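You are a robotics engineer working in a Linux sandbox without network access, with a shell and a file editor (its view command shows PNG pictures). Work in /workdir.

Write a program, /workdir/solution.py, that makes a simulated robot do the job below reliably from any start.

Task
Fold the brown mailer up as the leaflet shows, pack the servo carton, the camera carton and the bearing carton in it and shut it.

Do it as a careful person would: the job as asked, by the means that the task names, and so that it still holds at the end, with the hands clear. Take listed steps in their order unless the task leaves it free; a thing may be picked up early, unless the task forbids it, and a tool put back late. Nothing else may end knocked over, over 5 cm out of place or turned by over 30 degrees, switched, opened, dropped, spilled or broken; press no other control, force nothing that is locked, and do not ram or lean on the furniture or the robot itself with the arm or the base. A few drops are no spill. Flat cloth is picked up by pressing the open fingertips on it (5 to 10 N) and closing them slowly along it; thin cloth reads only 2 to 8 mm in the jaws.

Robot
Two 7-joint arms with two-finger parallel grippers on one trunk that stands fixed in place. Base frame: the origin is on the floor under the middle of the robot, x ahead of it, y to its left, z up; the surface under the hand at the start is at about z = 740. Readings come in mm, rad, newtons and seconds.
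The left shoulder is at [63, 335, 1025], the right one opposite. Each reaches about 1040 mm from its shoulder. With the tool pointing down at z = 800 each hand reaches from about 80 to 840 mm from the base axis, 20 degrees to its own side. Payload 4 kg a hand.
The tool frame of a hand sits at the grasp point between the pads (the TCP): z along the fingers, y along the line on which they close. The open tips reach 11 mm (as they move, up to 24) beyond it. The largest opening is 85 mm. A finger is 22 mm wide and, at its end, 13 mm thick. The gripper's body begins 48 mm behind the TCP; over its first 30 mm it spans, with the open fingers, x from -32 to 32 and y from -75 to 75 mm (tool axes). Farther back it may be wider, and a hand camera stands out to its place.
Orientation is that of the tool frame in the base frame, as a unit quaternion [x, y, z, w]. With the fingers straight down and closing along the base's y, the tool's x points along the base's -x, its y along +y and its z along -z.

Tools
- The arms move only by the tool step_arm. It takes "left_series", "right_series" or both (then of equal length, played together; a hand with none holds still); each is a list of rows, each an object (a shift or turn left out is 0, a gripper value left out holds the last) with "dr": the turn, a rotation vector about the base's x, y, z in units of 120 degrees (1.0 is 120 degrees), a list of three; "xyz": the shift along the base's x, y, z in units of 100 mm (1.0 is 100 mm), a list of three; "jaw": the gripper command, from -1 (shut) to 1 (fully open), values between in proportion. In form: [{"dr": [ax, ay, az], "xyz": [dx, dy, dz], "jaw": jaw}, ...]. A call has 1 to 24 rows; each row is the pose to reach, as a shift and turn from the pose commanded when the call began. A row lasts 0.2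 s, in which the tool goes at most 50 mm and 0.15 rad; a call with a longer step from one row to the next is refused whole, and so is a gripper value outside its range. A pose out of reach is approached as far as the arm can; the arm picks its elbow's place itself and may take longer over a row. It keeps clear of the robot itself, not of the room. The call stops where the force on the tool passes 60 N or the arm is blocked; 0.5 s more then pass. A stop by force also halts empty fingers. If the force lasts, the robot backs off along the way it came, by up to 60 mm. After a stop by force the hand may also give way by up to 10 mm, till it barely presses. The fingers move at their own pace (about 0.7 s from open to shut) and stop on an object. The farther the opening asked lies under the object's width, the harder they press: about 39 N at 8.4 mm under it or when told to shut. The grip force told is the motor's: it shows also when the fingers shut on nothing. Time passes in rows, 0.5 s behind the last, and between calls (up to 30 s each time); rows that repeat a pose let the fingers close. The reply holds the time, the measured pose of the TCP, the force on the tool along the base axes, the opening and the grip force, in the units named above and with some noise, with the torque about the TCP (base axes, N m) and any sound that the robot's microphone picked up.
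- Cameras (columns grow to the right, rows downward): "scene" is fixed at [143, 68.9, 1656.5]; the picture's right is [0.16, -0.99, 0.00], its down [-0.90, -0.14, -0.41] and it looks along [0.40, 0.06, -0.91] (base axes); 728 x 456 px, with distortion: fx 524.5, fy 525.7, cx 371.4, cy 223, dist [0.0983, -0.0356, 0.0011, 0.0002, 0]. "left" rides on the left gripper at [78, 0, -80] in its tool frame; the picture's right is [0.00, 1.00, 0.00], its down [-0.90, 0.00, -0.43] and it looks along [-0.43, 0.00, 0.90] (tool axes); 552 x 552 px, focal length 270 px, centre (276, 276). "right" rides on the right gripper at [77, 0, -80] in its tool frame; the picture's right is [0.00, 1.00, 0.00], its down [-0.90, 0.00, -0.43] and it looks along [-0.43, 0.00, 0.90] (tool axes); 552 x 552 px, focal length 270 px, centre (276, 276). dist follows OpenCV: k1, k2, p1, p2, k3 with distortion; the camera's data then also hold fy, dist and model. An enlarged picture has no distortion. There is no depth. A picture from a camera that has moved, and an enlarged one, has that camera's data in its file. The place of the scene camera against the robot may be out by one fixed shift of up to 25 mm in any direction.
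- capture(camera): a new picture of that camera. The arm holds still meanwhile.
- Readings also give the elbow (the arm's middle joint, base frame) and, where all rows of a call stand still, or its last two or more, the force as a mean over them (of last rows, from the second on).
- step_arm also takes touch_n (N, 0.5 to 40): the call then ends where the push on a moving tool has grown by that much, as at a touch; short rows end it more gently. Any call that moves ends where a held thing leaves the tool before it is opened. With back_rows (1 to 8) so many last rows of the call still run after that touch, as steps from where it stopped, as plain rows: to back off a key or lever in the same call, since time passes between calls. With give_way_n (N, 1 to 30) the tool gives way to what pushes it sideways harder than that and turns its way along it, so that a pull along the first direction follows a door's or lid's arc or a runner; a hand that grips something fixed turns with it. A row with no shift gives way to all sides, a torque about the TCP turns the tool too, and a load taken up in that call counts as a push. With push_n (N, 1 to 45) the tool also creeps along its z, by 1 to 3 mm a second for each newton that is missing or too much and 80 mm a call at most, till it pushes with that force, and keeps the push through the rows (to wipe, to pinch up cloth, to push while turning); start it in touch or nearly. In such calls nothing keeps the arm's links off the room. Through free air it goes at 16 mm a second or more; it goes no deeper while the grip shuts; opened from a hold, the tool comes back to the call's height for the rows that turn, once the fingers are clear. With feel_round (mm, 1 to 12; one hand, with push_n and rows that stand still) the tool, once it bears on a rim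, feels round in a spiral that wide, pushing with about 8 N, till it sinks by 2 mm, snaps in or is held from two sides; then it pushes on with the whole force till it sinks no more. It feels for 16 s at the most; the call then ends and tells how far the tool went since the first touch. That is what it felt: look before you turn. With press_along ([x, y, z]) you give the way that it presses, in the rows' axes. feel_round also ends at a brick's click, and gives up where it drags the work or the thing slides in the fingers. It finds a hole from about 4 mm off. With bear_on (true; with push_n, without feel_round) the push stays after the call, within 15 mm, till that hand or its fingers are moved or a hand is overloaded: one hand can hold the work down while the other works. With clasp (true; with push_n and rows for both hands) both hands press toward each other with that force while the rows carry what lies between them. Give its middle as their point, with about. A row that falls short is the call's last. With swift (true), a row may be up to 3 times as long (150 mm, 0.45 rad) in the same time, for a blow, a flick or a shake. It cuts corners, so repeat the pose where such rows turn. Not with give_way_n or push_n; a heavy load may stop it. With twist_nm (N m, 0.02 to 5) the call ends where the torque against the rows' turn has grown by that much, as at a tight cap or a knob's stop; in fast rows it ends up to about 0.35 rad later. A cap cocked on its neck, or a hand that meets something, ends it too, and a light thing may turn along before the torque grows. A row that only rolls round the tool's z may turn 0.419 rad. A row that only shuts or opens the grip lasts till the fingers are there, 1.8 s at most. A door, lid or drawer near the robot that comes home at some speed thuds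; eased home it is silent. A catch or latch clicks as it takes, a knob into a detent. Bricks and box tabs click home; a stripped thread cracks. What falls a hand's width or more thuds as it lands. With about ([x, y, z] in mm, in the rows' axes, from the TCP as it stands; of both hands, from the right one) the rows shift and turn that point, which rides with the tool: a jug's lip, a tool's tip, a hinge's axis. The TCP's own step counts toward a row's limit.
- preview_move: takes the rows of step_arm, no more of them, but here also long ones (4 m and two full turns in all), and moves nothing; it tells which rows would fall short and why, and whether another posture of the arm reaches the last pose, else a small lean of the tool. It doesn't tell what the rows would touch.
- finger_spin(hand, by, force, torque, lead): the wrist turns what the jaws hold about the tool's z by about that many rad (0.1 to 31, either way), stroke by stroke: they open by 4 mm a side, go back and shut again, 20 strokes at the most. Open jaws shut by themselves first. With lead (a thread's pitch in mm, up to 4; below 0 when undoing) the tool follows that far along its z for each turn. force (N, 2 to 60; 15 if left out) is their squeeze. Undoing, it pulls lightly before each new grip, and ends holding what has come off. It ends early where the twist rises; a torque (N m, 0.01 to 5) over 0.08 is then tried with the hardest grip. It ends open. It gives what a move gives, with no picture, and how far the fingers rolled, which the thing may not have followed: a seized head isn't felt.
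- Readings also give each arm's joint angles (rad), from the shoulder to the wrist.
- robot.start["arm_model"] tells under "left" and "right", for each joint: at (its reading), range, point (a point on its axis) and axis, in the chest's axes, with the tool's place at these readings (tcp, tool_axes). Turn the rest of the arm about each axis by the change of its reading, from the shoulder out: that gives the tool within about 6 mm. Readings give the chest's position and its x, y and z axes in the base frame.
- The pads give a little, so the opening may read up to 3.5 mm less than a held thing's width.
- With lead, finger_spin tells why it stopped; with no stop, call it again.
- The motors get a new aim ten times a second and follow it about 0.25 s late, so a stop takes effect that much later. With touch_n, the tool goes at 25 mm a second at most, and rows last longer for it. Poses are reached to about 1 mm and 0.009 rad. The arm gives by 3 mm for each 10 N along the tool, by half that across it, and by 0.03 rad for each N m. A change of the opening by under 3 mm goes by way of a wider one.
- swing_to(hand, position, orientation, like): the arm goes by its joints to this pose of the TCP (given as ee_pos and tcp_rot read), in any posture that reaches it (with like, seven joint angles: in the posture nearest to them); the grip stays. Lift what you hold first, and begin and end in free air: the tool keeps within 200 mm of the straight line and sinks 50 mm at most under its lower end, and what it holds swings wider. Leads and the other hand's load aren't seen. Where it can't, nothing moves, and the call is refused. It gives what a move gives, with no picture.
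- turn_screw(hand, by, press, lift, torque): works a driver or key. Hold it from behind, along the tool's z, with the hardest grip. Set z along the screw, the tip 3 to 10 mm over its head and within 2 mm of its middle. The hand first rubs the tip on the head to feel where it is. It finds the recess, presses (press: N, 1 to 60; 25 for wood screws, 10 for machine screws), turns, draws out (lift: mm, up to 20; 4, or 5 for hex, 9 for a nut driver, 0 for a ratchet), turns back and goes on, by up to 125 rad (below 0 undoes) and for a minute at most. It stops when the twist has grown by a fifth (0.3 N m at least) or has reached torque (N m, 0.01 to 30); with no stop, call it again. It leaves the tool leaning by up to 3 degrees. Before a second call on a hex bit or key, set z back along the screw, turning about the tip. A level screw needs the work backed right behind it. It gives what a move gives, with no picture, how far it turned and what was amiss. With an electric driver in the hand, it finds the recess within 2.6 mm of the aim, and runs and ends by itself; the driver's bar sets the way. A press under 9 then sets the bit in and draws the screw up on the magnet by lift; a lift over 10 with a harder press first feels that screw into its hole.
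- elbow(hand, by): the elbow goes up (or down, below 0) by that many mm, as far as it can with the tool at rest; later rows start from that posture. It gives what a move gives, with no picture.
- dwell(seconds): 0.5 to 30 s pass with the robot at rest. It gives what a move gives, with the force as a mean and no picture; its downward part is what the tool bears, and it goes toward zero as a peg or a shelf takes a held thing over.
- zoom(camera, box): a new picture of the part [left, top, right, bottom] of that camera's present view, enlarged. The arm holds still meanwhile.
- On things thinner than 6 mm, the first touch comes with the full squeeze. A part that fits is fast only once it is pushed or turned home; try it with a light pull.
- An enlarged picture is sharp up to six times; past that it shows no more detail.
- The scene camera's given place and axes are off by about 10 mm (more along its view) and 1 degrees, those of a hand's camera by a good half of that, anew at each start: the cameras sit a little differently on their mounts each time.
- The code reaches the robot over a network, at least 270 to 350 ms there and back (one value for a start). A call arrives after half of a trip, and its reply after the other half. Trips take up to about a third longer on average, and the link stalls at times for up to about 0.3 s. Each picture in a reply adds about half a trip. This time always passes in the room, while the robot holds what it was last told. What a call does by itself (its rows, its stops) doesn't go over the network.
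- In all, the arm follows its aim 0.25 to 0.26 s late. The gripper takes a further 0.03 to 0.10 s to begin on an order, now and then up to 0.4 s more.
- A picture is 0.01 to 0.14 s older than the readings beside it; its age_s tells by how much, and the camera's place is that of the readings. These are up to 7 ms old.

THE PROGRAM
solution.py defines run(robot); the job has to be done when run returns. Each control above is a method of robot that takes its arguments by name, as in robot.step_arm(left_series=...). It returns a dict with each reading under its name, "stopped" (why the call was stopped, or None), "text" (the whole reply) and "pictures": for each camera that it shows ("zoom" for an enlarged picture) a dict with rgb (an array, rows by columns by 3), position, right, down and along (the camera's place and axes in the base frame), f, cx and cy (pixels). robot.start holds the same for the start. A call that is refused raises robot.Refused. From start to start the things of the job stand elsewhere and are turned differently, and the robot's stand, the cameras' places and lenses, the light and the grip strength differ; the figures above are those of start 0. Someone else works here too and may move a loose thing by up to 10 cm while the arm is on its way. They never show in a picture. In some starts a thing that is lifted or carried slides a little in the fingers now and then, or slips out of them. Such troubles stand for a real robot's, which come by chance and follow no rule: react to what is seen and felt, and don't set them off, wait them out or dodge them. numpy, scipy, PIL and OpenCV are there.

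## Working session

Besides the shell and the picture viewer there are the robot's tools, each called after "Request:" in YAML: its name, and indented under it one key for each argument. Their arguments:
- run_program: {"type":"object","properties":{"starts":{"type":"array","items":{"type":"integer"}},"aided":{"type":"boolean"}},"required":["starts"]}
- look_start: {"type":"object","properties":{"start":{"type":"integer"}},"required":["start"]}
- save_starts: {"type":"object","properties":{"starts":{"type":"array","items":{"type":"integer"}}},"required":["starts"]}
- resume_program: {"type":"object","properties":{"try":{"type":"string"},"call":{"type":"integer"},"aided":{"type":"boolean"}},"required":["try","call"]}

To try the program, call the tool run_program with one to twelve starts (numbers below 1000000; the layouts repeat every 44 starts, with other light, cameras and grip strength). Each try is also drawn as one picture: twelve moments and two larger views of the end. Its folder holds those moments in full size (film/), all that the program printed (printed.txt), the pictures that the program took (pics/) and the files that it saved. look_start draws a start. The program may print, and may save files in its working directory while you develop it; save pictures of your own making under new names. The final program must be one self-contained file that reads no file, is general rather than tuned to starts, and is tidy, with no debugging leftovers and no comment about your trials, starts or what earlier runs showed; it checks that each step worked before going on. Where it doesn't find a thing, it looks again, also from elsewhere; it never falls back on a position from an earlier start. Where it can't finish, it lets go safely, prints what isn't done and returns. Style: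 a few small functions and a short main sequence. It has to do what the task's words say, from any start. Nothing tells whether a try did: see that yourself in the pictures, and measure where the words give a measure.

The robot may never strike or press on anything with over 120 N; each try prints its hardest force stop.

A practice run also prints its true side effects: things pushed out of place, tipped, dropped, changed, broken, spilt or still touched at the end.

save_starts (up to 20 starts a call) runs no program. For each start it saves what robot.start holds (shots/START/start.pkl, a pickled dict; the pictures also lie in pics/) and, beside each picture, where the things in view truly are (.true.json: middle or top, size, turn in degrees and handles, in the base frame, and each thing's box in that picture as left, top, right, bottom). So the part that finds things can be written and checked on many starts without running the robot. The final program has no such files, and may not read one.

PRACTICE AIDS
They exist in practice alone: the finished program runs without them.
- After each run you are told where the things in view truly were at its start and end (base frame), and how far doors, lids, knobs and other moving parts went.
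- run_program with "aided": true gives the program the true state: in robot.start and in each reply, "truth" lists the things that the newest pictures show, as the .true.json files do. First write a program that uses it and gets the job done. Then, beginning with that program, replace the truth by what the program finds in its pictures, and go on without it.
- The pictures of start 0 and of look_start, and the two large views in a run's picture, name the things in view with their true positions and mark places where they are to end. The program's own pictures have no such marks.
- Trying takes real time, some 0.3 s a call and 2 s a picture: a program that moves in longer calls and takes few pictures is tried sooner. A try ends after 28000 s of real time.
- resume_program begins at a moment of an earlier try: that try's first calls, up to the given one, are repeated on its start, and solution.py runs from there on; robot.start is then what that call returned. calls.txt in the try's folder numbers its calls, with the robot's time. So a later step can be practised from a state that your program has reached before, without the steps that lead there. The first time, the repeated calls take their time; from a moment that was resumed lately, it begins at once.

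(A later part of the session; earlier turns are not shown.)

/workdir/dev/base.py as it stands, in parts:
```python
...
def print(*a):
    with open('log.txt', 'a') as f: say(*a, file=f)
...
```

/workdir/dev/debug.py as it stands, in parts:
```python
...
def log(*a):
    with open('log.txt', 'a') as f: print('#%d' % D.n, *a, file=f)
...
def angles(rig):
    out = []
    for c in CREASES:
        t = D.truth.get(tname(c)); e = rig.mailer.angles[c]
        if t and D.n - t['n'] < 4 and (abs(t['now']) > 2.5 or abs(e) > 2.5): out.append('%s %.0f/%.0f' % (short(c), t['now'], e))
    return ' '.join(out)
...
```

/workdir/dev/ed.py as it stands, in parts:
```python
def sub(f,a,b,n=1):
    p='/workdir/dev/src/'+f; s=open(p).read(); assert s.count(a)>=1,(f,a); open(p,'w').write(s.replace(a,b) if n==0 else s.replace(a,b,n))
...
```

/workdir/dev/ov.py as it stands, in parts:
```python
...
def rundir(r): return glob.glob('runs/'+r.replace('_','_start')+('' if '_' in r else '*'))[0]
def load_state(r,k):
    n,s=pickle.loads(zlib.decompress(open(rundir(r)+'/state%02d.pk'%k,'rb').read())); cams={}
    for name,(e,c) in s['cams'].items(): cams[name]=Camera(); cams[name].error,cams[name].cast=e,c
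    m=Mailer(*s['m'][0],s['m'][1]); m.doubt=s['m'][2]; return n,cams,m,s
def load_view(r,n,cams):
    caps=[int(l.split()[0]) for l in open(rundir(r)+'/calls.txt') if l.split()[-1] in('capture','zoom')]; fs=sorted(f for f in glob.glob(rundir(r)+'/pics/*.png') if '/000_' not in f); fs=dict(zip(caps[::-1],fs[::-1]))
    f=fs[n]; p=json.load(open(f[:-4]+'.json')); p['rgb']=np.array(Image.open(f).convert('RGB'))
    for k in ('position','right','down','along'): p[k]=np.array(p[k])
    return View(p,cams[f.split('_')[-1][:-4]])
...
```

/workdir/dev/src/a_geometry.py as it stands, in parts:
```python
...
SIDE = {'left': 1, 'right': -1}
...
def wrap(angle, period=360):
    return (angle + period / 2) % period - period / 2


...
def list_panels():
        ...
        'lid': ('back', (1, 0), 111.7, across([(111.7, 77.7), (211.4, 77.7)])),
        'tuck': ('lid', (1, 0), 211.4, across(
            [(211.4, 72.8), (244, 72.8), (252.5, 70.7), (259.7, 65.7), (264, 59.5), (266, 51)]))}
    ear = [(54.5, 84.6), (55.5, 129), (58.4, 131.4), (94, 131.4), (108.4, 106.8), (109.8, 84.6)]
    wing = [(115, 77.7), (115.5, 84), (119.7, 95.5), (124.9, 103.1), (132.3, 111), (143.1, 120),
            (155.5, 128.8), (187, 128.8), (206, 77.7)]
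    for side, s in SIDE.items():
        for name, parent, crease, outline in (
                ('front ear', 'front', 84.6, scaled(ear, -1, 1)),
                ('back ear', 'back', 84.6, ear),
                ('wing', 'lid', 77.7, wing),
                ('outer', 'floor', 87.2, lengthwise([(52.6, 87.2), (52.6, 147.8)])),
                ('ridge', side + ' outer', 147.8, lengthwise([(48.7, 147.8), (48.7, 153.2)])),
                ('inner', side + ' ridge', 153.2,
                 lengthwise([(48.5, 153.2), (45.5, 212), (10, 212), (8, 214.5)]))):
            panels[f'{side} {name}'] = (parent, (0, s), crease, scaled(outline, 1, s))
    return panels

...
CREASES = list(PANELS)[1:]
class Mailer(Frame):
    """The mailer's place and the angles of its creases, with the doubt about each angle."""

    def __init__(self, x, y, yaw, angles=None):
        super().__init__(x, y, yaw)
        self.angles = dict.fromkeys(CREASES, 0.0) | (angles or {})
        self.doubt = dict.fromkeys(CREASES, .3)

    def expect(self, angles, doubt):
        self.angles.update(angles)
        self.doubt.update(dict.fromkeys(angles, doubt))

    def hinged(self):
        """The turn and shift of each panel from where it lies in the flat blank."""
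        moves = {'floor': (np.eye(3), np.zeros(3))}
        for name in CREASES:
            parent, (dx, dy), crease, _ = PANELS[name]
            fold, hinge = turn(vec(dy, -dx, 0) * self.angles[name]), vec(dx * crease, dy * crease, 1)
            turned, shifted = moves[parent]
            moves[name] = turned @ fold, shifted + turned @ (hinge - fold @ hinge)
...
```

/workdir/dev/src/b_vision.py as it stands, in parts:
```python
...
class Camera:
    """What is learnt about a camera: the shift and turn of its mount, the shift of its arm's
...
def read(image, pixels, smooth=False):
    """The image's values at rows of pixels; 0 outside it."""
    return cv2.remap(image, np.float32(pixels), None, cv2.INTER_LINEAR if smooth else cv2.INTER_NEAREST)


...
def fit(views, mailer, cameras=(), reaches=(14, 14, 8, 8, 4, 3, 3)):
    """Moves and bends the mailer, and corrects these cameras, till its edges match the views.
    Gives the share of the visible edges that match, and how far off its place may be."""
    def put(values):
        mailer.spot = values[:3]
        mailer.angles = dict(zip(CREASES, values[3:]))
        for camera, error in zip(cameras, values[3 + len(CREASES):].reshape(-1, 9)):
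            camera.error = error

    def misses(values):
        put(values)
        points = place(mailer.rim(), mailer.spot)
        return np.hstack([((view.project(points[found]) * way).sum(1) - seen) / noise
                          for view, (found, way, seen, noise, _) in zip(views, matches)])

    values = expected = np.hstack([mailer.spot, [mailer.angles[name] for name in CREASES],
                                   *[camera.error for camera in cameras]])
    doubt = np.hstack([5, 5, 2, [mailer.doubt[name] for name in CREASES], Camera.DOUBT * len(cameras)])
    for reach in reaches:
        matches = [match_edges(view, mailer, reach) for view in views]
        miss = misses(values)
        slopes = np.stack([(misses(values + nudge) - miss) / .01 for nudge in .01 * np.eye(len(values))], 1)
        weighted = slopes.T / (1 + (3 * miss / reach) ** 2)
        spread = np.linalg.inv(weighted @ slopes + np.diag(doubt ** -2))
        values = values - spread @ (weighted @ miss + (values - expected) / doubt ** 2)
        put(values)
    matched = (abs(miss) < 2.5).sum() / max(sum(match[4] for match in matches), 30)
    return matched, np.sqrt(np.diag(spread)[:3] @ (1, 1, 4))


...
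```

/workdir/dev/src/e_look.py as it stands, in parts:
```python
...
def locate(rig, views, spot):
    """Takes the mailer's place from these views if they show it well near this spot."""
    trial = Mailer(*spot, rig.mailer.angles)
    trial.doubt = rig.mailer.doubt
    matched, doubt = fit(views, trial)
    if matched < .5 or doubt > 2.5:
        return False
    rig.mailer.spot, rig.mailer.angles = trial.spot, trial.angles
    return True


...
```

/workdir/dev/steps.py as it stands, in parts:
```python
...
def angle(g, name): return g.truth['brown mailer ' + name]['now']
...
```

```bash
cd /workdir; ls tries 2>/dev/null | tail -15; ls; cat dev/lg dev/J dev/mk; W=200 dev/lg 058_start0 'FAILED|STOP|confirm|HEARD|STEP|fit' | sed -n '/STEP 14/,$p'
```

```text
__pycache__
dev
pics
runs
shots
solution.py
start0
#!/bin/bash
# lg RUNPREFIX [regex]
for d in $(ls -d /workdir/runs/$1* | sort -V); do echo "== $(basename $d)"; cut -c1-${W:-190} $d/log.txt | grep -E "${2:-.}"; done; date +%H:%M
#!/bin/bash
awk -F'#' -v a=$2 -v b=$3 '{split($2,x," "); if (x[1]>=a && x[1]<=b) print}' /workdir/runs/$1/joints.txt | if [ -z "$4" ]; then sed -E 's/\[ *-?[0-9]+( +-?[0-9]+){6} *\] e-?[0-9]+//g'; else cat; fi | sed -E 's/ +/ /g; s/\[ /[/g; s/step_ \| //' | cut -c1-190
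#!/usr/bin/env python3
"""mk final | mk [first[:last]] [from=RUN] [fail=N]"""
import sys,glob,pickle,zlib,base64,os,time
os.chdir('/workdir')
src=''.join(open(f).read() for f in sorted(glob.glob('dev/src/*.py')))
args=sys.argv[1:]
if args!=['final']:
    o=dict(a.split('=') for a in args if '=' in a); r=([a for a in args if '=' not in a] or ['0:'])[0].split(':')+['']
    first=int(r[0] or 0); resume=None
    if 'from' in o:
        d=glob.glob('runs/'+o['from']+'*')[0]; n,s=pickle.loads(zlib.decompress(open(d+'/state%02d.pk'%first,'rb').read()))
        resume=(n,base64.b64encode(zlib.compress(pickle.dumps(s))).decode()); print('resume',os.path.basename(d),'call',n)
    src+='\nFIRST, LAST, MAXFAIL = %d, %s, %s\nRESUME = %r\n'%(first,r[1] or None,o.get('fail',3),resume)+open('dev/debug.py').read()
    if 'extra' in o: src+=open(o['extra']).read()
open('solution.py','w').write(src); compile(src,'solution.py','exec'); print(len(src.split('\n')),'lines',time.strftime('%H:%M'))
#332 STEP 14 lock_side left t=725 17:24:14
#335   fit 1 m 0.99 d 0.5 [495.  198.3   7.5] err [ 1.  -0.7  0.5] 
#349 HEARD heard: click
#356   fit 1 m 1.23 d 0.3 [494.5 198.    7.5] err [ 0.5 -1.  -0.5] 
#356  confirm left outer 89 | Fr 87/82 Ba 83/84 Li 3/3 LFE 89/95 LBE 89/94 LO 90/89 LR 80/86 LI 99/94 RFE 90/88 RBE 88/93 RO 41/42
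#356 STEP 15 lock_side right t=777 17:25:03
#361   fit 1 m 1.49 d 0.3 [493.5 197.    7.6] err [ 0.5 -1.  -0.4] 
#368   fit 1 m 1.23 d 0.5 [494.1 197.5   7.3] err [ 1.1  0.5 -0.7] 
#387 HEARD heard: click
#394   fit 1 m 1.02 d 0.2 [498.  198.7   9.8] err [ 0.  -0.3 -0.2] 
#394  confirm right outer 89 | Fr 87/86 Ba 84/83 Li 3/4 LFE 89/95 LO 90/89 LR 80/86 LI 99/94 RFE 89/88 RBE 89/93 RO 90/89 RI 91/94
#394 STEP 16 put_in right camera 16 -10 2.5 t=853 17:26:13
#410   fit 1 m 1.41 d 0.3 [496.8 198.8   9.9] err [ 0.8 -0.2 -0.1] 
#420   fit 1 m 1.19 d 1.6 [498.2 198.9  10. ] err [ 2.2 -0.1 -0. ] 
#420 STEP 17 slide_aside right camera -1 0 -14 t=894 17:26:37
#429   fit 1 m 1.19 d 0.8 [496.5 198.2  10. ] err [ 0.5 -0.8  0. ] 
#429 STEP 18 put_in right bearing -10 14 2.5 t=911 17:26:46
#444   fit 1 m 1.35 d 0.3 [496.7 199.3   9.9] err [ 0.7  0.3 -0.1] 
#454   fit 1 m 1.17 d 0.7 [496.5 198.4  10.1] err [ 0.5 -0.6  0.1] 
#454 STEP 19 slide_aside right bearing 1 -10 -8 t=953 17:27:12
#463   fit 1 m 1.15 d 0.8 [496.5 198.2  10. ] err [ 0.5 -0.8  0. ] 
#463 STEP 20 put_in right servo 4 5 10.5 t=970 17:27:21
#478   fit 1 m 1.44 d 0.3 [497.  199.6   9.9] err [ 1.   0.6 -0.1] 
#487   fit 1 m 1.26 d 0.9 [496.3 198.2  10. ] err [ 0.3 -0.8  0. ] 
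#487 STEP 21 fold_wing left t=1029 17:27:54
#492   fit 1 m 1.09 d 0.6 [497.3 198.4   9.9] err [ 1.3 -0.6 -0.1] 
#495   fit 1 m 0.66 d 0.6 [497.1 198.4   9.9] err [ 1.1 -0.6 -0.1] 
#501   fit 1 m 1.22 d 0.6 [493.6 197.9  10. ] err [-3.4 -1.1 -0. ] 
#513   fit 1 m 1.32 d 0.6 [487.9 199.1  12.2] err [-6.1 -2.9  0.2] 
#513  confirm left wing 89 | Fr 87/94 Ba 84/77 Li 1/7 LW 96/89 RFE 91/76 RBE 91/100 RW 3/2 RO 90/91 RR 89/86 RI 91/94
#513 STEP 22 fold_tuck right t=1097 17:28:55
#522   fit 1 m 1.07 d 0.5 [492.9 201.2  11.7] err [-1.1 -0.8 -0.3] 
#526   fit 1 m 1.04 d 0.5 [494.3 201.   12.1] err [ 0.3 -1.   0.1] 
#532   fit 1 m 1.08 d 0.7 [491.  199.6  12.3] err [-3.  -1.4  0.3] 
#549   fit 1 m 1.11 d 0.5 [488.9 198.2  11.7] err [-6.1 -1.8 -0.3] 
#549  confirm tuck 56 | Fr 87/94 Ba 84/77 Li 4/10 Tu 56/56 LFE 91/95 LBE 91/105 LW 96/97 LO 90/91 LR 80/84 LI 99/94 RW 3/3
#549 STEP 23 fold_wing right t=1207 17:30:19
#551   fit 1 m 1.11 d 0.4 [484.9 196.4  11.6] err [-10.1  -3.6  -0.4] 
#563   fit 1 m 1.16 d 0.3 [484.9 197.4  10.8] err [-9.1 -1.6 -0.2] 
#563  confirm right wing 93 | Fr 87/97 Ba 91/81 Li 2/12 Tu 56/54 LFE 91/95 LBE 91/105 LW 96/92 LO 90/91 LR 80/84 LI 99/94 RW 96/93
#563 STEP 24 shut right t=1242 17:30:57
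#565   fit 1 m 1.17 d 0.3 [484.4 197.1  10.8] err [-9.6 -1.9 -0.2] 
#584 FAILED swing_to was refused: it found no way there; nothing moved [ -2  93 140] F[-1 -1  0] [-81 -31 112] F[ 0 -1  1] [ -56.   55.  -85.  110.   47.   59. -145.] [ 28.  66. -74.  65.  62.  87.  1
#599   fit 1 m 1.02 d 0.5 [492.3 199.4  10.7] err [-4.7 -0.6 -1.3] 
#603   fit 1 m 1.28 d 0.5 [496.7 198.6  11.1] err [-0.3 -1.4 -0.9] 
#611   fit 1 m 1.07 d 0.8 [497.6 198.7  12.3] err [ 0.6 -0.3  0.3] 
#636   fit 1 m 1.12 d 0.4 [498.3 197.9  12.4] err [ 1.3 -0.1  0.4] 
#636  confirm lid 80 | Fr 91/88 Li 80/80 Tu 98/88 LBE 90/106 LW 98/93 LO 90/89 LR 80/84 LI 99/94 RFE 90/83 RBE 89/105 RW 95/94 RO 90/90 RR 87/83 RI 93/94
#636 FAILED the lid crease stands at 80 degrees [-21 222 139] F[ 0 -1 -1] [  -2 -187  111] F[ 0  0 -1] [-69.  57. -90. 109.  52.  72. 132.] [-13.  78. -89.  82.  60.  66.  38.]
#648   fit 1 m 0.96 d 0.4 [497.8 197.1  12.2] err [ 0.8 -0.9  0.2] 
#651   fit 1 m 1.23 d 0.5 [498.1 197.3  12.4] err [ 1.1 -0.7  0.4] 
#658   fit 1 m 1.65 d 0.5 [498.5 194.1  12.2] err [ 0.5 -3.9  0.2] 
#681   fit 1 m 1.31 d 0.4 [499.4 197.6  12.3] err [ 0.4 -0.4  0.3] 
#681  confirm lid 85 | Fr 91/91 Ba 88/88 Li 95/85 Tu 84/88 LW 96/93 LO 90/87 LR 80/84 LI 99/94 RW 95/94 RO 90/90 RR 86/83 RI 93/94
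17:36
```

```bash
cd /workdir; cat dev/ov.py dev/o1.py dev/pp.py dev/ed.py; ls runs | tail -14; ls runs/058_start0*/ runs/058_start0*/pics | head -60; df -h . | tail -1
```

```text
import sys,time,pickle,glob,os,json,zlib
exec(''.join(open(f).read() for f in sorted(glob.glob('dev/src/[abcd]_*.py'))))
from PIL import Image
np.set_printoptions(precision=1,suppress=True,linewidth=200)
def rundir(r): return glob.glob('runs/'+r.replace('_','_start')+('' if '_' in r else '*'))[0]
def load_state(r,k):
    n,s=pickle.loads(zlib.decompress(open(rundir(r)+'/state%02d.pk'%k,'rb').read())); cams={}
    for name,(e,c) in s['cams'].items(): cams[name]=Camera(); cams[name].error,cams[name].cast=e,c
    m=Mailer(*s['m'][0],s['m'][1]); m.doubt=s['m'][2]; return n,cams,m,s
def load_view(r,n,cams):
    caps=[int(l.split()[0]) for l in open(rundir(r)+'/calls.txt') if l.split()[-1] in('capture','zoom')]; fs=sorted(f for f in glob.glob(rundir(r)+'/pics/*.png') if '/000_' not in f); fs=dict(zip(caps[::-1],fs[::-1]))
    f=fs[n]; p=json.load(open(f[:-4]+'.json')); p['rgb']=np.array(Image.open(f).convert('RGB'))
    for k in ('position','right','down','along'): p[k]=np.array(p[k])
    return View(p,cams[f.split('_')[-1][:-4]])
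def draw(v,m,reach=4,dim=True):
    im=np.array(v.picture['rgb']).copy(); k=v.kind
    if dim: im[k==0]=im[k==0]//2+np.uint8([0,30,0])
    f,way,seen,noise,n=match_edges(v,m,reach); px=v.project(place(m.rim(),m.spot))
    for p in px:
        if abs(p).max()<2000: cv2.circle(im,(int(round(p[0])),int(round(p[1]))),0,(255,255,255),-1)
    for p in px[f]: cv2.circle(im,(int(round(p[0])),int(round(p[1]))),1,(255,0,0),-1)
    return im
def sheet(ims,cols=3):
    ims=[np.pad(i,((0,552-i.shape[0]),(0,0),(0,0)))[:,(i.shape[1]-552)//2:][:,:552] for i in ims]; ims+=[ims[0]*0]*(-len(ims)%cols)
    Image.fromarray(np.vstack([np.hstack(ims[k:k+cols]) for k in range(0,len(ims),cols)])).save('dev/s.png')
if __name__=='__main__':
    r=sys.argv[1]; ims=[]
    for a in sys.argv[2:]:
        n,k=map(int,a.split(':')); _,cams,m,s=load_state(r,k); v=load_view(r,n,cams); ims.append(draw(v,m))
    sheet(ims)
exec(open('dev/ov.py').read().split("if __name__")[0])
ims=[]
for r,n,spot in (('057_43',119,None),('057_4',122,None)):
    _,cams,m,s=load_state(r,2)
    l=[l for l in open(rundir(r)+'/log.txt') if l.startswith('#%d '%n) and 'fit' in l][0]; m.spot=np.array([float(v) for v in re.findall(r'\[([^\]]*)\]',l)[0].split()])
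    vs=[load_view(r,k,cams) for k in (n-2,n-1,n)]; m.angles['front']=88
    sq=np.ones((7,7),np.uint8)
    for v in vs:
        core=cv2.erode(v.kind,sq).clip(0,1)+cv2.dilate(v.kind,sq).clip(-1,0)
        o=np.array([(core*v.cover(Mailer(*m.spot,m.angles|{'front':a}).outlines())).sum() for a in range(30,121,10)]); print((o-o.max()).astype(int))
        ims.append(draw(v,m))
    print(likeliest_angle(vs,m,'front',85))
sheet(ims)
exec(open('dev/ov.py').read().split("if __name__")[0])
cams={k:Camera() for k in ('left','right','scene')}; ims=[]
for a in sys.argv[1:]:
    r,ns=a.split(':')
    for n in ns.split(','):
        im=np.array(load_view(r,int(n),cams).picture['rgb']).copy(); cv2.putText(im,r+' '+n,(100,20),0,.6,(255,255,0),2); ims.append(im)
sheet(ims,min(len(ims),4 if len(ims)!=6 else 3))
im=Image.open('dev/s.png'); k=min(1,1500/im.width); im.resize((int(im.width*k),int(im.height*k)),Image.LANCZOS).save('dev/s.png')
def sub(f,a,b,n=1):
    p='/workdir/dev/src/'+f; s=open(p).read(); assert s.count(a)>=1,(f,a); open(p,'w').write(s.replace(a,b) if n==0 else s.replace(a,b,n))
def cut(f,a,b,new):
    p='/workdir/dev/src/'+f; s=open(p).read(); i=s.index(a); j=s.index(b,i) if b else len(s); open(p,'w').write(s[:i]+new+s[j:])
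055_start0
056_start21
057_start0
057_start14
057_start23
057_start29
057_start4
057_start43
058_start0
058_start14
058_start23
058_start29
058_start4
058_start43
runs/058_start0/:
calls.txt
film
film.png
joints.txt
log.txt
pics
printed.txt
solution.py
state01.pk
state02.pk
state03.pk
state04.pk
state05.pk
state06.pk
state07.pk
state08.pk
state09.pk
state10.pk
state11.pk
state12.pk
state13.pk
state14.pk
state15.pk
state16.pk
state17.pk
state18.pk
state19.pk
state20.pk
state21.pk
state22.pk
state23.pk
state24.pk
trace.pk

runs/058_start0/pics:
000_left.json
000_left.png
000_right.json
000_right.png
000_scene.json
000_scene.png
004_scene.json
004_scene.png
006_left.json
006_left.png
011_left.json
011_left.png
016_left.json
016_left.png
022_right.json
022_right.png
028_right.json
028_right.png
033_right.json
033_right.png
040_right.json
040_right.png
042_right.json
042_right.png
/dev/vda        252G  2.2G   79G   3% /
```

```bash
cd /workdir/dev; cp -r src src_058; cat > e1.py <<'EOF'
from ed import *
sub('a_geometry.py','''    """The mailer's place and the angles of its creases, with the doubt about each angle."""

    def __init__(self, x, y, yaw, angles=None):
        super().__init__(x, y, yaw)
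        self.angles = dict.fromkeys(CREASES, 0.0) | (angles or {})
        self.doubt = dict.fromkeys(CREASES, .3)

    def expect(self, angles, doubt):
        self.angles.update(angles)
        self.doubt.update(dict.fromkeys(angles, doubt))
''','''    """The mailer's place and the angles of its creases, as last seen and as expected."""

    def __init__(self, x, y, yaw, angles=None):
        super().__init__(x, y, yaw)
        self.angles = dict.fromkeys(CREASES, 0.0) | (angles or {})
        self.expected = dict.fromkeys(CREASES, (0, .3))

    def expect(self, angles, doubt):
        self.angles.update(angles)
        self.expected.update({name: (angle, doubt) for name, angle in angles.items()})
''')
sub('b_vision.py','''    values = expected = np.hstack([mailer.spot, [mailer.angles[name] for name in CREASES],
                                   *[camera.error for camera in cameras]])
    doubt = np.hstack([5, 5, 2, [mailer.doubt[name] for name in CREASES], Camera.DOUBT * len(cameras)])
''','''    usual, leeway = np.transpose(list(mailer.expected.values()))
    errors = [camera.error for camera in cameras]
    values = np.hstack([mailer.spot, list(mailer.angles.values()), *errors])
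    expected = np.hstack([mailer.spot, usual, *errors])
    doubt = np.hstack([5, 5, 2, leeway, Camera.DOUBT * len(cameras)])
''')
sub('e_look.py','trial.doubt = rig.mailer.doubt','trial.expected = rig.mailer.expected')
EOF
python3 e1.py; cd ..; cat > dev/o2.py <<'EOF'
exec(open('dev/ov.py').read().split("if __name__")[0])
def fits(r,k0,k1):
    k=0
    for l in open(rundir(r)+'/log.txt'):
        if 'STEP' in l: k=int(l.split()[2])
        if 'FAILED' in l and k==24: return
        if k0<=k<=k1 and ' fit ' in l:
            n=int(l.split()[0][1:]); a,b=[np.array([float(v) for v in x.split()]) for x in re.findall(r'\[([^\]]*)\]',l)[:2]]
            yield k,n,int(l.split()[2]),a,a-b
if __name__=='__main__':
  for r in ('058_0','058_4','058_14','058_23'):
    r=r.replace('_4','_4') ; print(r)
    _,cams,m0,s=load_state(r,16)
    for k,n,nv,est,t in fits(r,16,24):
        v=load_view(r,n-nv+1,cams); out=[]
        for d in (.5,1.5,3):
            m=Mailer(*(t+(2,1,.5)))
            for side in SIDE: m.expect({side+' outer':90,side+' ridge':85,side+' inner':95,side+' front ear':90,side+' back ear':90},.5)
            m.expect({'front':87,'back':85},d); m.expect({'lid':4},4); m.expect({'tuck':0,'left wing':0,'right wing':0},3)
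            if k>21 or k==21 and nv==2: m.expect({'left wing':94},4)
            if k>22 or k==22 and nv==2: m.expect({'tuck':55},5)
            if k>23 or k==23 and nv==2: m.expect({'right wing':94},4)
            q=fit([v],m); out.append('%s d%.1f F%.0f B%.0f L%.0f T%.0f'%(wrap(m.spot-t),q[1],*[m.angles[c] for c in('front','back','lid','tuck')]))
        print(k,n,'h%.0f'%(v.picture['position'][2]-740),wrap(est-t),*out,sep=' | ')
EOF
sed -i 's/def rundir(r): .*/def rundir(r): return sorted(glob.glob("runs\/"+r.replace("_","_start")+("" if "_" in r else "*")))[0]/; s/m.doubt=s\[.m.\]\[2\]/m.expected=s["m"][2]/' dev/ov.py; python3 dev/o2.py | sed -E 's/ +/ /g; s/\[ /[/g'
```

```text
058_0
16 | 410 | h165 | [0.8 -0.2 -0.1] | [0.8 -0.4 -0.1] d0.3 F87 B85 L3 T0 | [0.8 -0.4 -0.1] d0.3 F87 B85 L3 T0 | [0.8 -0.4 -0.1] d0.3 F87 B85 L3 T0
16 | 420 | h333 | [2.2 -0.1 0. ] | [1.9 -0.2 -0.1] d0.5 F86 B85 L2 T-0 | [2.1 -0.1 -0.1] d1.0 F86 B84 L2 T-0 | [2.2 -0.1 -0.1] d1.5 F86 B84 L2 T-0
17 | 429 | h332 | [0.5 -0.8 0. ] | [1.4 -0.6 -0. ] d0.5 F87 B84 L2 T-0 | [1. -0.7 0. ] d0.8 F87 B84 L2 T-0 | [1.4 -0.6 -0. ] d1.5 F87 B84 L2 T-0
18 | 444 | h168 | [0.7 0.3 -0.1] | [0.7 0.1 -0. ] d0.3 F87 B85 L3 T0 | [0.7 0. -0. ] d0.3 F86 B84 L4 T0 | [0.7 0. -0. ] d0.3 F86 B84 L4 T0
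18 | 454 | h334 | [0.5 -0.6 0.1] | [1.6 -0.3 -0. ] d0.5 F87 B84 L2 T-0 | [1.1 -0.4 0. ] d0.9 F87 B84 L2 T-0 | [1.7 -0.3 -0. ] d1.5 F86 B84 L2 T-0
19 | 463 | h330 | [0.5 -0.8 0. ] | [1.7 -0.5 -0. ] d0.5 F87 B84 L2 T-0 | [1.3 -0.6 0. ] d0.9 F87 B84 L2 T-0 | [2.2 -0.4 -0. ] d1.5 F86 B85 L2 T-0
20 | 478 | h166 | [1. 0.6 -0.1] | [1.1 0.2 -0.1] d0.3 F87 B85 L3 T0 | [1.1 0.2 -0.1] d0.3 F87 B84 L4 T0 | [1.1 0.2 -0.1] d0.3 F87 B84 L4 T0
20 | 487 | h332 | [0.3 -0.8 0. ] | [1.8 -0.5 -0. ] d0.5 F87 B85 L2 T-0 | [1.7 -0.5 -0. ] d1.0 F87 B84 L2 T-0 | [1.3 -0.6 -0. ] d1.5 F87 B84 L2 T-0
21 | 492 | h175 | [1.3 -0.6 -0.1] | [1.7 -0.5 -0.3] d0.5 F87 B84 L4 T0 | [1.5 -0.5 -0.2] d0.5 F87 B84 L4 T0 | [1.5 -0.5 -0.2] d0.5 F87 B84 L4 T0
21 | 495 | h144 | [1.1 -0.6 -0.1] | [1.3 -0.7 -0.2] d0.6 F87 B84 L4 T0 | [1.2 -0.6 -0.2] d0.6 F87 B84 L5 T0 | [1.2 -0.6 -0.1] d0.6 F87 B84 L5 T0
21 | 501 | h336 | [-3.4 -1.1 0. ] | [1.1 -0. -0. ] d0.5 F87 B85 L2 T-0 | [1.7 0.1 -0. ] d1.0 F86 B85 L1 T-0 | [2.2 0.1 -0. ] d1.5 F85 B85 L1 T-0
21 | 513 | h916 | [-6.1 -2.9 0.2] | [0.8 -1.5 0.3] d0.3 F86 B85 L-0 T-1 | [0.8 -1.7 0.3] d0.3 F82 B85 L-0 T-1 | [0.9 -1.7 0.3] d0.3 F79 B84 L1 T-2
22 | 522 | h173 | [-1.1 -0.8 -0.3] | [0.2 -0.9 0.2] d0.4 F87 B84 L1 T0 | [0. -1.1 0.1] d0.5 F87 B83 L2 T0 | [-0. -1.1 0.1] d0.5 F87 B83 L2 T0
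22 | 526 | h144 | [0.3 -1. 0.1] | [0.6 -1.1 0.3] d0.5 F87 B84 L0 T0 | [0.6 -1.3 0.4] d0.5 F87 B84 L2 T0 | [0.6 -1.3 0.4] d0.5 F87 B84 L2 T0
22 | 532 | h334 | [-3. -1.4 0.3] | [1.7 -0.1 0.2] d0.5 F87 B85 L0 T-0 | [1.4 -0.2 0.2] d1.0 F87 B84 L1 T-0 | [1.4 -0.2 0.2] d1.4 F87 B84 L1 T-0
22 | 549 | h916 | [-6.1 -1.8 -0.3] | [1.8 -2.9 -0.3] d0.3 F87 B84 L4 T31 | [1.6 -3. -0.4] d0.3 F81 B86 L7 T17 | [1.7 -3.1 -0.4] d0.3 F78 B86 L8 T12
23 | 551 | h333 | [-10.1 -3.6 -0.4] | [1.1 -0.7 -0.3] d0.5 F87 B85 L3 T55 | [0.4 -0.9 -0.3] d0.6 F87 B84 L4 T55 | [1.8 -0.6 -0.3] d1.6 F86 B85 L2 T55
23 | 563 | h916 | [-9.1 -1.6 -0.2] | [1.8 -2.9 -0.2] d0.3 F87 B85 L11 T55 | [1.7 -2.8 -0.2] d0.3 F81 B87 L9 T56 | [1.8 -2.8 -0.2] d0.3 F78 B90 L4 T55
24 | 565 | h333 | [-9.6 -1.9 -0.2] | [0.7 -0.4 -0. ] d0.6 F87 B85 L11 T51 | [-3.1 -1.1 0. ] d0.6 F91 B86 L7 T54 | [-5.9 -1.4 -0.2] d0.4 F94 B85 L7 T55
058_4
16 | 403 | h163 | [-0.3 0.2 0.3] | [-1.3 -0.3 0.4] d0.4 F85 B85 L0 T0 | [-0.6 0. 0.3] d0.4 F84 B84 L2 T0 | [-0.4 0.1 0.3] d0.4 F83 B84 L2 T0
16 | 412 | h331 | [0.2 0.6 0.3] | [-2.1 -0.2 0.3] d0.5 F86 B84 L-2 T1 | [-0.7 0.1 0.3] d0.9 F84 B83 L0 T1 | [1. 0.6 0.3] d1.4 F82 B84 L-1 T1
17 | 420 | h329 | [1.7 1.1 0.3] | [-1.9 0.1 0.3] d0.5 F86 B84 L-1 T1 | [-0.6 0.4 0.3] d0.9 F84 B83 L0 T1 | [0.9 0.8 0.3] d1.4 F83 B84 L-1 T1
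18 | 433 | h164 | [-0.3 0.5 0.3] | [-1.2 0.4 0.4] d0.4 F85 B84 L0 T0 | [-0.6 0.6 0.3] d0.4 F84 B84 L1 T0 | [-0.5 0.5 0.3] d0.4 F84 B84 L1 T0
18 | 442 | h330 | [1.1 1. 0.3] | [-2. -0. 0.2] d0.5 F86 B84 L-1 T1 | [-1. 0.3 0.3] d0.9 F84 B83 L0 T1 | [1. 0.8 0.3] d1.6 F82 B84 L-1 T1
19 | 450 | h330 | [6.1 1.2 0.4] | [-2. -1.1 0.3] d0.5 F85 B83 L-1 T1 | [-1.2 -0.8 0.3] d1.0 F84 B83 L1 T1 | [0.2 -0.4 0.4] d1.7 F83 B84 L-1 T1
20 | 464 | h164 | [-0.1 -0.1 0.3] | [-1.2 -0.6 0.4] d0.4 F85 B84 L1 T0 | [-0.5 -0.3 0.4] d0.4 F84 B84 L1 T0 | [-0.5 -0.3 0.4] d0.4 F84 B84 L1 T0
20 | 474 | h330 | [5.5 1.3 0.3] | [-2.2 -0.8 0.4] d0.5 F86 B84 L-1 T1 | [-1.3 -0.6 0.3] d1.0 F84 B82 L1 T1 | [-0.6 -0.4 0.3] d1.5 F84 B83 L0 T1
21 | 480 | h171 | [-0.1 -0.8 0.2] | [-0.4 -1. 0.4] d0.5 F85 B84 L1 T0 | [-0. -0.8 0.2] d0.4 F83 B83 L2 T0 | [0. -0.8 0.2] d0.4 F83 B83 L3 T0
21 | 484 | h141 | [-0.4 -0.9 0.3] | [-0. -0.9 0. ] d0.6 F86 B84 L2 T0 | [-0.2 -0.9 0.2] d0.6 F84 B83 L2 T0 | [-0.2 -0.9 0.3] d0.6 F84 B83 L2 T0
21 | 490 | h334 | [2.7 0. -0.5] | [-0.9 -0.9 -0.6] d0.5 F85 B84 L-1 T-0 | [0.2 -0.5 -0.6] d1.0 F84 B83 L0 T-0 | [0.8 -0.4 -0.6] d1.4 F83 B84 L-0 T-0
21 | 502 | h962 | [3.7 0.5 -0.6] | [-0.6 1.6 -0.3] d0.5 F87 B85 L-2 T2 | [-0.6 1.8 -0.3] d0.5 F84 B86 L-3 T2 | [-0.5 2.1 -0.2] d0.5 F82 B87 L-4 T2
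22 | 511 | h176 | [0. 0.4 -0.7] | [-0.6 -1.1 -0.9] d0.5 F85 B85 L1 T0 | [0.4 -1.2 -0.5] d0.6 F84 B85 L1 T0 | [0.6 -1.2 -0.4] d0.6 F84 B85 L0 T0
22 | 515 | h144 | [-0.2 -0.4 -0.5] | [-1.4 -0.1 -0.9] d0.7 F86 B85 L2 T0 | [-0.4 -0.3 -0.5] d0.7 F85 B85 L1 T0 | [-0.2 -0.4 -0.5] d0.7 F85 B86 L1 T0
22 | 521 | h329 | [-3.9 -2. 0.7] | [-2.5 -1.2 0.5] d0.5 F86 B84 L-1 T1 | [-2.7 -1.3 0.5] d0.9 F86 B83 L1 T0 | [-1.2 -0.8 0.5] d1.7 F85 B84 L0 T0
22 | 538 | h962 | [-9. -4. 0.3] | [-0.2 -1.2 0.3] d0.4 F86 B85 L2 T25 | [0.5 -0.9 0.3] d0.4 F83 B85 L3 T25 | [0.9 -1. 0.4] d0.4 F81 B86 L2 T25
23 | 540 | h330 | [-13.8 -5.8 0.2] | [-3.4 -2. 0.2] d0.5 F86 B84 L2 T55 | [-3.4 -2. 0.2] d0.9 F86 B83 L4 T54 | [-2.3 -1.6 0.2] d1.4 F85 B84 L3 T54
23 | 552 | h962 | [-14. -3.6 -0.3] | [-0.4 -0.5 -0. ] d0.5 F86 B85 L9 T54 | [0.1 -0.3 -0. ] d0.5 F83 B88 L6 T54 | [0.7 -0.4 -0. ] d0.5 F81 B91 L1 T55
24 | 554 | h330 | [-13. -2.9 -0.4] | [-4.2 -1.4 -0.1] d0.6 F87 B85 L7 T52 | [-4.8 -1.3 -0.2] d1.1 F88 B86 L6 T53 | [-6. -1.6 -0.2] d1.4 F89 B86 L6 T54
24 | 579 | h962 | [-23.9 -12.2 -8.3] | [-0.8 1.6 0.2] d0.3 F87 B84 L27 T58 | [-1. 1.6 0.3] d0.3 F80 B83 L27 T58 | [-0.9 1.6 0.4] d0.3 F78 B83 L27 T58
24 | 580 | h224 | [-0.2 -0.4 0.3] | [0.7 -0.5 -0.8] d0.6 F87 B84 L4 T55 | [0.8 -0.2 -0.4] d0.6 F82 B83 L4 T55 | [0.9 -0.1 -0.4] d0.6 F82 B82 L4 T55
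058_14
16 | 405 | h169 | [-0.2 0.4 -0.7] | [-0.3 -0.1 -0.6] d0.4 F86 B85 L6 T0 | [-0.3 -0. -0.7] d0.4 F86 B84 L6 T0 | [-0.2 -0. -0.7] d0.4 F86 B84 L7 T0
16 | 415 | h334 | [0.4 -0.1 -0.6] | [0.5 -0.1 -0.7] d0.5 F86 B84 L3 T-1 | [1.1 -0.1 -0.7] d1.0 F85 B84 L3 T-1 | [2.5 0.2 -0.7] d1.4 F84 B86 L1 T-1
17 | 424 | h335 | [1. 0. -0.6] | [0.4 -0.1 -0.6] d0.5 F86 B84 L3 T-1 | [1.1 0. -0.6] d1.0 F85 B84 L3 T-1 | [2.3 0.2 -0.7] d1.6 F84 B85 L2 T-1
18 | 440 | h169 | [-0.4 0.6 -0.8] | [-0.4 0.1 -0.7] d0.4 F86 B85 L5 T0 | [-0.4 0.2 -0.7] d0.4 F86 B84 L6 T0 | [-0.4 0.3 -0.7] d0.4 F86 B84 L6 T0
18 | 450 | h334 | [1.5 0.1 -0.7] | [0.4 -0.1 -0.7] d0.5 F86 B84 L3 T-1 | [1. -0. -0.7] d1.0 F85 B84 L3 T-1 | [1.6 0.1 -0.7] d1.6 F85 B85 L2 T-1
19 | 459 | h332 | [1.7 0. -0.6] | [0.3 -0.1 -0.7] d0.5 F86 B84 L2 T-1 | [1. -0. -0.7] d1.0 F85 B84 L3 T-1 | [1.4 0. -0.7] d1.6 F85 B85 L3 T-1
20 | 473 | h167 | [-0.1 0.6 -0.8] | [-0.2 0.2 -0.7] d0.4 F86 B85 L5 T0 | [-0.1 0.3 -0.7] d0.4 F86 B85 L5 T0 | [-0.1 0.2 -0.7] d0.4 F86 B85 L5 T0
20 | 483 | h334 | [3.1 0.4 -0.7] | [0.7 0. -0.7] d0.5 F86 B84 L3 T-1 | [1. 0.1 -0.7] d1.0 F86 B84 L3 T-1 | [1.8 0.2 -0.7] d1.7 F85 B85 L2 T-1
21 | 489 | h176 | [-0.1 -0.6 -0.7] | [-0.1 -0.6 -0.6] d0.4 F86 B84 L6 T0 | [-0.1 -0.6 -0.7] d0.4 F86 B83 L6 T0 | [-0.2 -0.6 -0.7] d0.4 F86 B83 L6 T0
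21 | 493 | h144 | [0.1 -0.7 -0.7] | [0.1 -0.7 -0.7] d0.4 F86 B84 L7 T0 | [0. -0.7 -0.7] d0.4 F86 B83 L7 T0 | [0.1 -0.6 -0.7] d0.4 F86 B83 L7 T0
21 | 499 | h333 | [6.5 1.4 -0.6] | [1.3 0.9 -0.9] d0.5 F86 B84 L3 T-2 | [1.9 0.9 -0.8] d1.0 F85 B84 L3 T-2 | [2.6 0.9 -0.7] d1.6 F85 B85 L2 T-2
21 | 511 | h949 | [12. 3.4 -0.8] | [0.6 1.4 -1.1] d0.5 F86 B85 L-0 T0 | [1.1 1.9 -1.2] d0.4 F84 B85 L-0 T1 | [1.1 1.9 -1.2] d0.4 F83 B85 L-0 T1
22 | 520 | h174 | [1.4 -0.6 0. ] | [2.3 -0.4 1. ] d1.1 F86 B84 L1 T0 | [2.1 -1. 0.7] d1.1 F86 B84 L2 T0 | [2. -1. 0.6] d1.1 F86 B84 L2 T0
22 | 524 | h144 | [-1.3 -0.2 -1.4] | [2. 0.3 1.3] d2.5 F87 B84 L1 T0 | [0.1 -0.5 -0.8] d2.3 F86 B83 L3 T0 | [-0.2 -0.5 -1. ] d2.2 F86 B83 L3 T0
22 | 531 | h331 | [-4.7 -0.9 -0.3] | [-0.1 0. -0.5] d0.5 F86 B84 L1 T-1 | [0.5 0.1 -0.5] d1.0 F86 B84 L2 T-2 | [0.3 0.1 -0.5] d1.5 F86 B83 L3 T-2
22 | 548 | h949 | [-6.5 -0.6 0.2] | [0.4 -0.4 0.3] d0.4 F86 B85 L3 T19 | [1.4 -0.5 0.3] d0.4 F83 B85 L4 T18 | [1.5 -0.4 0.2] d0.4 F83 B85 L5 T18
23 | 550 | h334 | [-7.3 -0.8 0.1] | [-0.4 0.4 0.1] d0.5 F86 B84 L4 T54 | [-0.1 0.4 0.1] d1.0 F86 B84 L5 T54 | [0.5 0.5 0.1] d1.7 F86 B84 L5 T54
23 | 561 | h949 | [-9.6 -0.2 -0.3] | [0.4 -1. 0. ] d0.4 F86 B85 L11 T54 | [1.1 -0.9 -0.1] d0.4 F84 B87 L9 T54 | [1.2 -0.8 -0. ] d0.5 F83 B89 L5 T54
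24 | 563 | h335 | [-12.9 0.1 -0.3] | [-1.9 0.2 -0.1] d0.6 F88 B86 L9 T51 | [-5.2 -0.3 -0.1] d0.6 F91 B86 L7 T53 | [-2.9 0.3 -0.1] d1.7 F89 B88 L5 T54
24 | 587 | h949 | [-27.9 -0.8 -17.7] | [1. 1.3 -0.5] d0.4 F86 B84 L22 T55 | [0.6 1.5 -0.2] d0.4 F83 B84 L22 T55 | [1.2 1.5 -0.3] d0.4 F82 B84 L22 T55
24 | 588 | h229 | [0.5 -0.6 -0.1] | [0.7 -0.7 -0.1] d0.5 F86 B85 L4 T55 | [0.7 -0.7 0. ] d0.5 F85 B82 L4 T55 | [0.6 -0.7 0.1] d0.5 F85 B82 L4 T55
058_23
16 | 380 | h166 | [-1. 1.3 -0.3] | [-1. 1.2 -0.3] d0.3 F87 B85 L10 T0 | [-1. 1.3 -0.3] d0.3 F87 B84 L10 T0 | [-1. 1.3 -0.3] d0.3 F87 B84 L10 T0
16 | 390 | h334 | [-2. 0.8 -0.3] | [-0.2 1.2 -0.3] d0.5 F87 B85 L8 T-4 | [-1.2 0.9 -0.3] d0.7 F87 B83 L10 T-4 | [0.8 1.4 -0.3] d1.7 F86 B85 L8 T-4
17 | 399 | h334 | [-5.6 -0.1 -0.3] | [0.1 1.3 -0.3] d0.5 F87 B85 L8 T-4 | [0.7 1.5 -0.4] d1.0 F86 B85 L8 T-4 | [1.5 1.6 -0.4] d1.6 F85 B86 L7 T-4
18 | 413 | h168 | [-0.9 0.8 -0.3] | [-1.1 1.7 -0.4] d0.3 F87 B85 L9 T0 | [-1.1 1.6 -0.4] d0.3 F87 B85 L9 T0 | [-1.1 1.6 -0.4] d0.3 F87 B85 L9 T0
18 | 423 | h334 | [-5.1 0. -0.2] | [0. 1.5 -0.3] d0.5 F86 B84 L8 T-4 | [0.9 1.7 -0.3] d1.0 F86 B85 L8 T-4 | [1.6 1.9 -0.4] d1.6 F85 B86 L7 T-4
19 | 432 | h333 | [-6.8 -0.2 -0.2] | [-0.5 1.5 -0.3] d0.5 F87 B84 L8 T-4 | [-1.1 1.3 -0.3] d0.7 F87 B83 L10 T-4 | [-4.3 0.5 -0.2] d0.5 F90 B80 L12 T-4
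20 | 446 | h167 | [-1.2 1.6 -0.3] | [-1.3 1.7 -0.4] d0.3 F87 B85 L9 T0 | [-1.3 1.7 -0.4] d0.3 F87 B85 L10 T0 | [-1.3 1.7 -0.4] d0.3 F87 B84 L10 T0
20 | 457 | h334 | [-6.2 0. -0.3] | [0. 1.7 -0.4] d0.5 F87 B85 L8 T-4 | [0.4 1.7 -0.4] d1.0 F86 B85 L8 T-4 | [-2. 1.1 -0.3] d0.7 F88 B82 L11 T-4
21 | 463 | h174 | [-1.5 0.9 -0.2] | [-0.7 0.9 -0.4] d0.4 F87 B84 L9 T0 | [-0.9 0.9 -0.4] d0.4 F87 B83 L10 T0 | [-0.9 0.9 -0.4] d0.4 F87 B83 L10 T0
21 | 467 | h144 | [-0.7 0.9 -0.3] | [-0.4 0.8 -0.4] d0.4 F87 B84 L9 T0 | [-0.7 0.8 -0.4] d0.4 F87 B84 L10 T0 | [-0.7 0.8 -0.4] d0.4 F87 B84 L10 T0
21 | 473 | h334 | [-5.9 -0.6 -0.1] | [0.8 1.4 -0.3] d0.5 F86 B84 L9 T-4 | [1.1 1.5 -0.3] d1.0 F86 B84 L9 T-4 | [1.8 1.7 -0.3] d1.6 F85 B85 L8 T-3
21 | 485 | h730 | [-10. -1.6 0.3] | [-1.1 0.6 0.2] d0.4 F87 B86 L10 T-5 | [-1. 0.7 0.1] d0.4 F87 B87 L9 T-4 | [-1. 0.7 0.1] d0.4 F87 B87 L9 T-4
22 | 494 | h173 | [-5. 0.8 -2.1] | [-0.6 -0.6 0.2] d0.5 F87 B86 L11 T0 | [-0.5 -0.4 0.1] d0.6 F87 B87 L9 T0 | [-0.4 -0.5 0.2] d0.6 F87 B87 L9 T0
22 | 498 | h144 | [-4.1 0.3 -2.6] | [-0.4 -0.5 0.3] d0.5 F87 B86 L10 T0 | [-0.5 -0.4 0.2] d0.6 F88 B86 L9 T0 | [-0.4 -0.4 0.2] d0.6 F87 B86 L9 T0
22 | 504 | h335 | [-7.4 -0.9 0.1] | [-1.1 0.2 0. ] d0.6 F87 B85 L8 T-7 | [-1.4 0.1 0. ] d0.9 F88 B85 L8 T-9 | [1.5 0.9 0. ] d1.2 F85 B89 L6 T-11
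22 | 521 | h730 | [-8.7 -1.2 -0.2] | [-0.5 0.8 -0.2] d0.4 F87 B84 L7 T0 | [-0.5 0.8 -0. ] d0.5 F87 B84 L8 T0 | [-0.5 0.7 0. ] d0.5 F86 B84 L8 T0
22 | 537 | h174 | [-4.8 0.8 -2.6] | [0.6 -0.3 -0.3] d0.6 F87 B85 L8 T0 | [0.3 -0.4 -0.3] d0.7 F87 B84 L9 T0 | [0.2 -0.4 -0.3] d0.7 F87 B84 L9 T0
22 | 541 | h143 | [-1.2 -0.8 -1.4] | [0.4 -0.1 0.1] d0.5 F87 B85 L8 T0 | [0.1 -0.3 -0. ] d0.5 F87 B84 L9 T0 | [0.1 -0.4 -0. ] d0.5 F88 B84 L9 T0
22 | 549 | h334 | [-6. -1. -0.1] | [0.2 0.8 0. ] d0.6 F87 B85 L8 T-7 | [1. 0.9 -0.1] d1.1 F86 B85 L9 T-7 | [2.5 1.1 -0.1] d1.7 F84 B86 L7 T-7
22 | 566 | h730 | [-10.9 -1.6 -0.6] | [-1.1 0.3 -0.5] d0.5 F87 B84 L2 T0 | [-1.1 0.1 -0.4] d0.5 F87 B83 L4 T0 | [-1.1 0.1 -0.3] d0.5 F87 B83 L4 T0
23 | 568 | h334 | [-11.3 -2.4 -0.5] | [-0.3 0.6 -0.5] d0.5 F86 B84 L3 T59 | [-0.2 0.6 -0.5] d1.0 F86 B84 L3 T59 | [-0.6 0.5 -0.5] d0.8 F87 B83 L4 T59
23 | 579 | h730 | [-10.9 -3.2 0. ] | [-1. 0.6 0.3] d0.5 F87 B86 L12 T57 | [-0.9 0.9 0.2] d0.5 F87 B89 L8 T58 | [-0.8 0.9 0.2] d0.5 F87 B89 L7 T58
24 | 581 | h334 | [-11.1 -2.9 0. ] | [-1.7 0.3 0.2] d0.6 F88 B86 L13 T55 | [-2.4 0. 0.2] d1.2 F88 B87 L9 T57 | [6.5 1.2 0.3] d0.8 F80 B91 L8 T51
```

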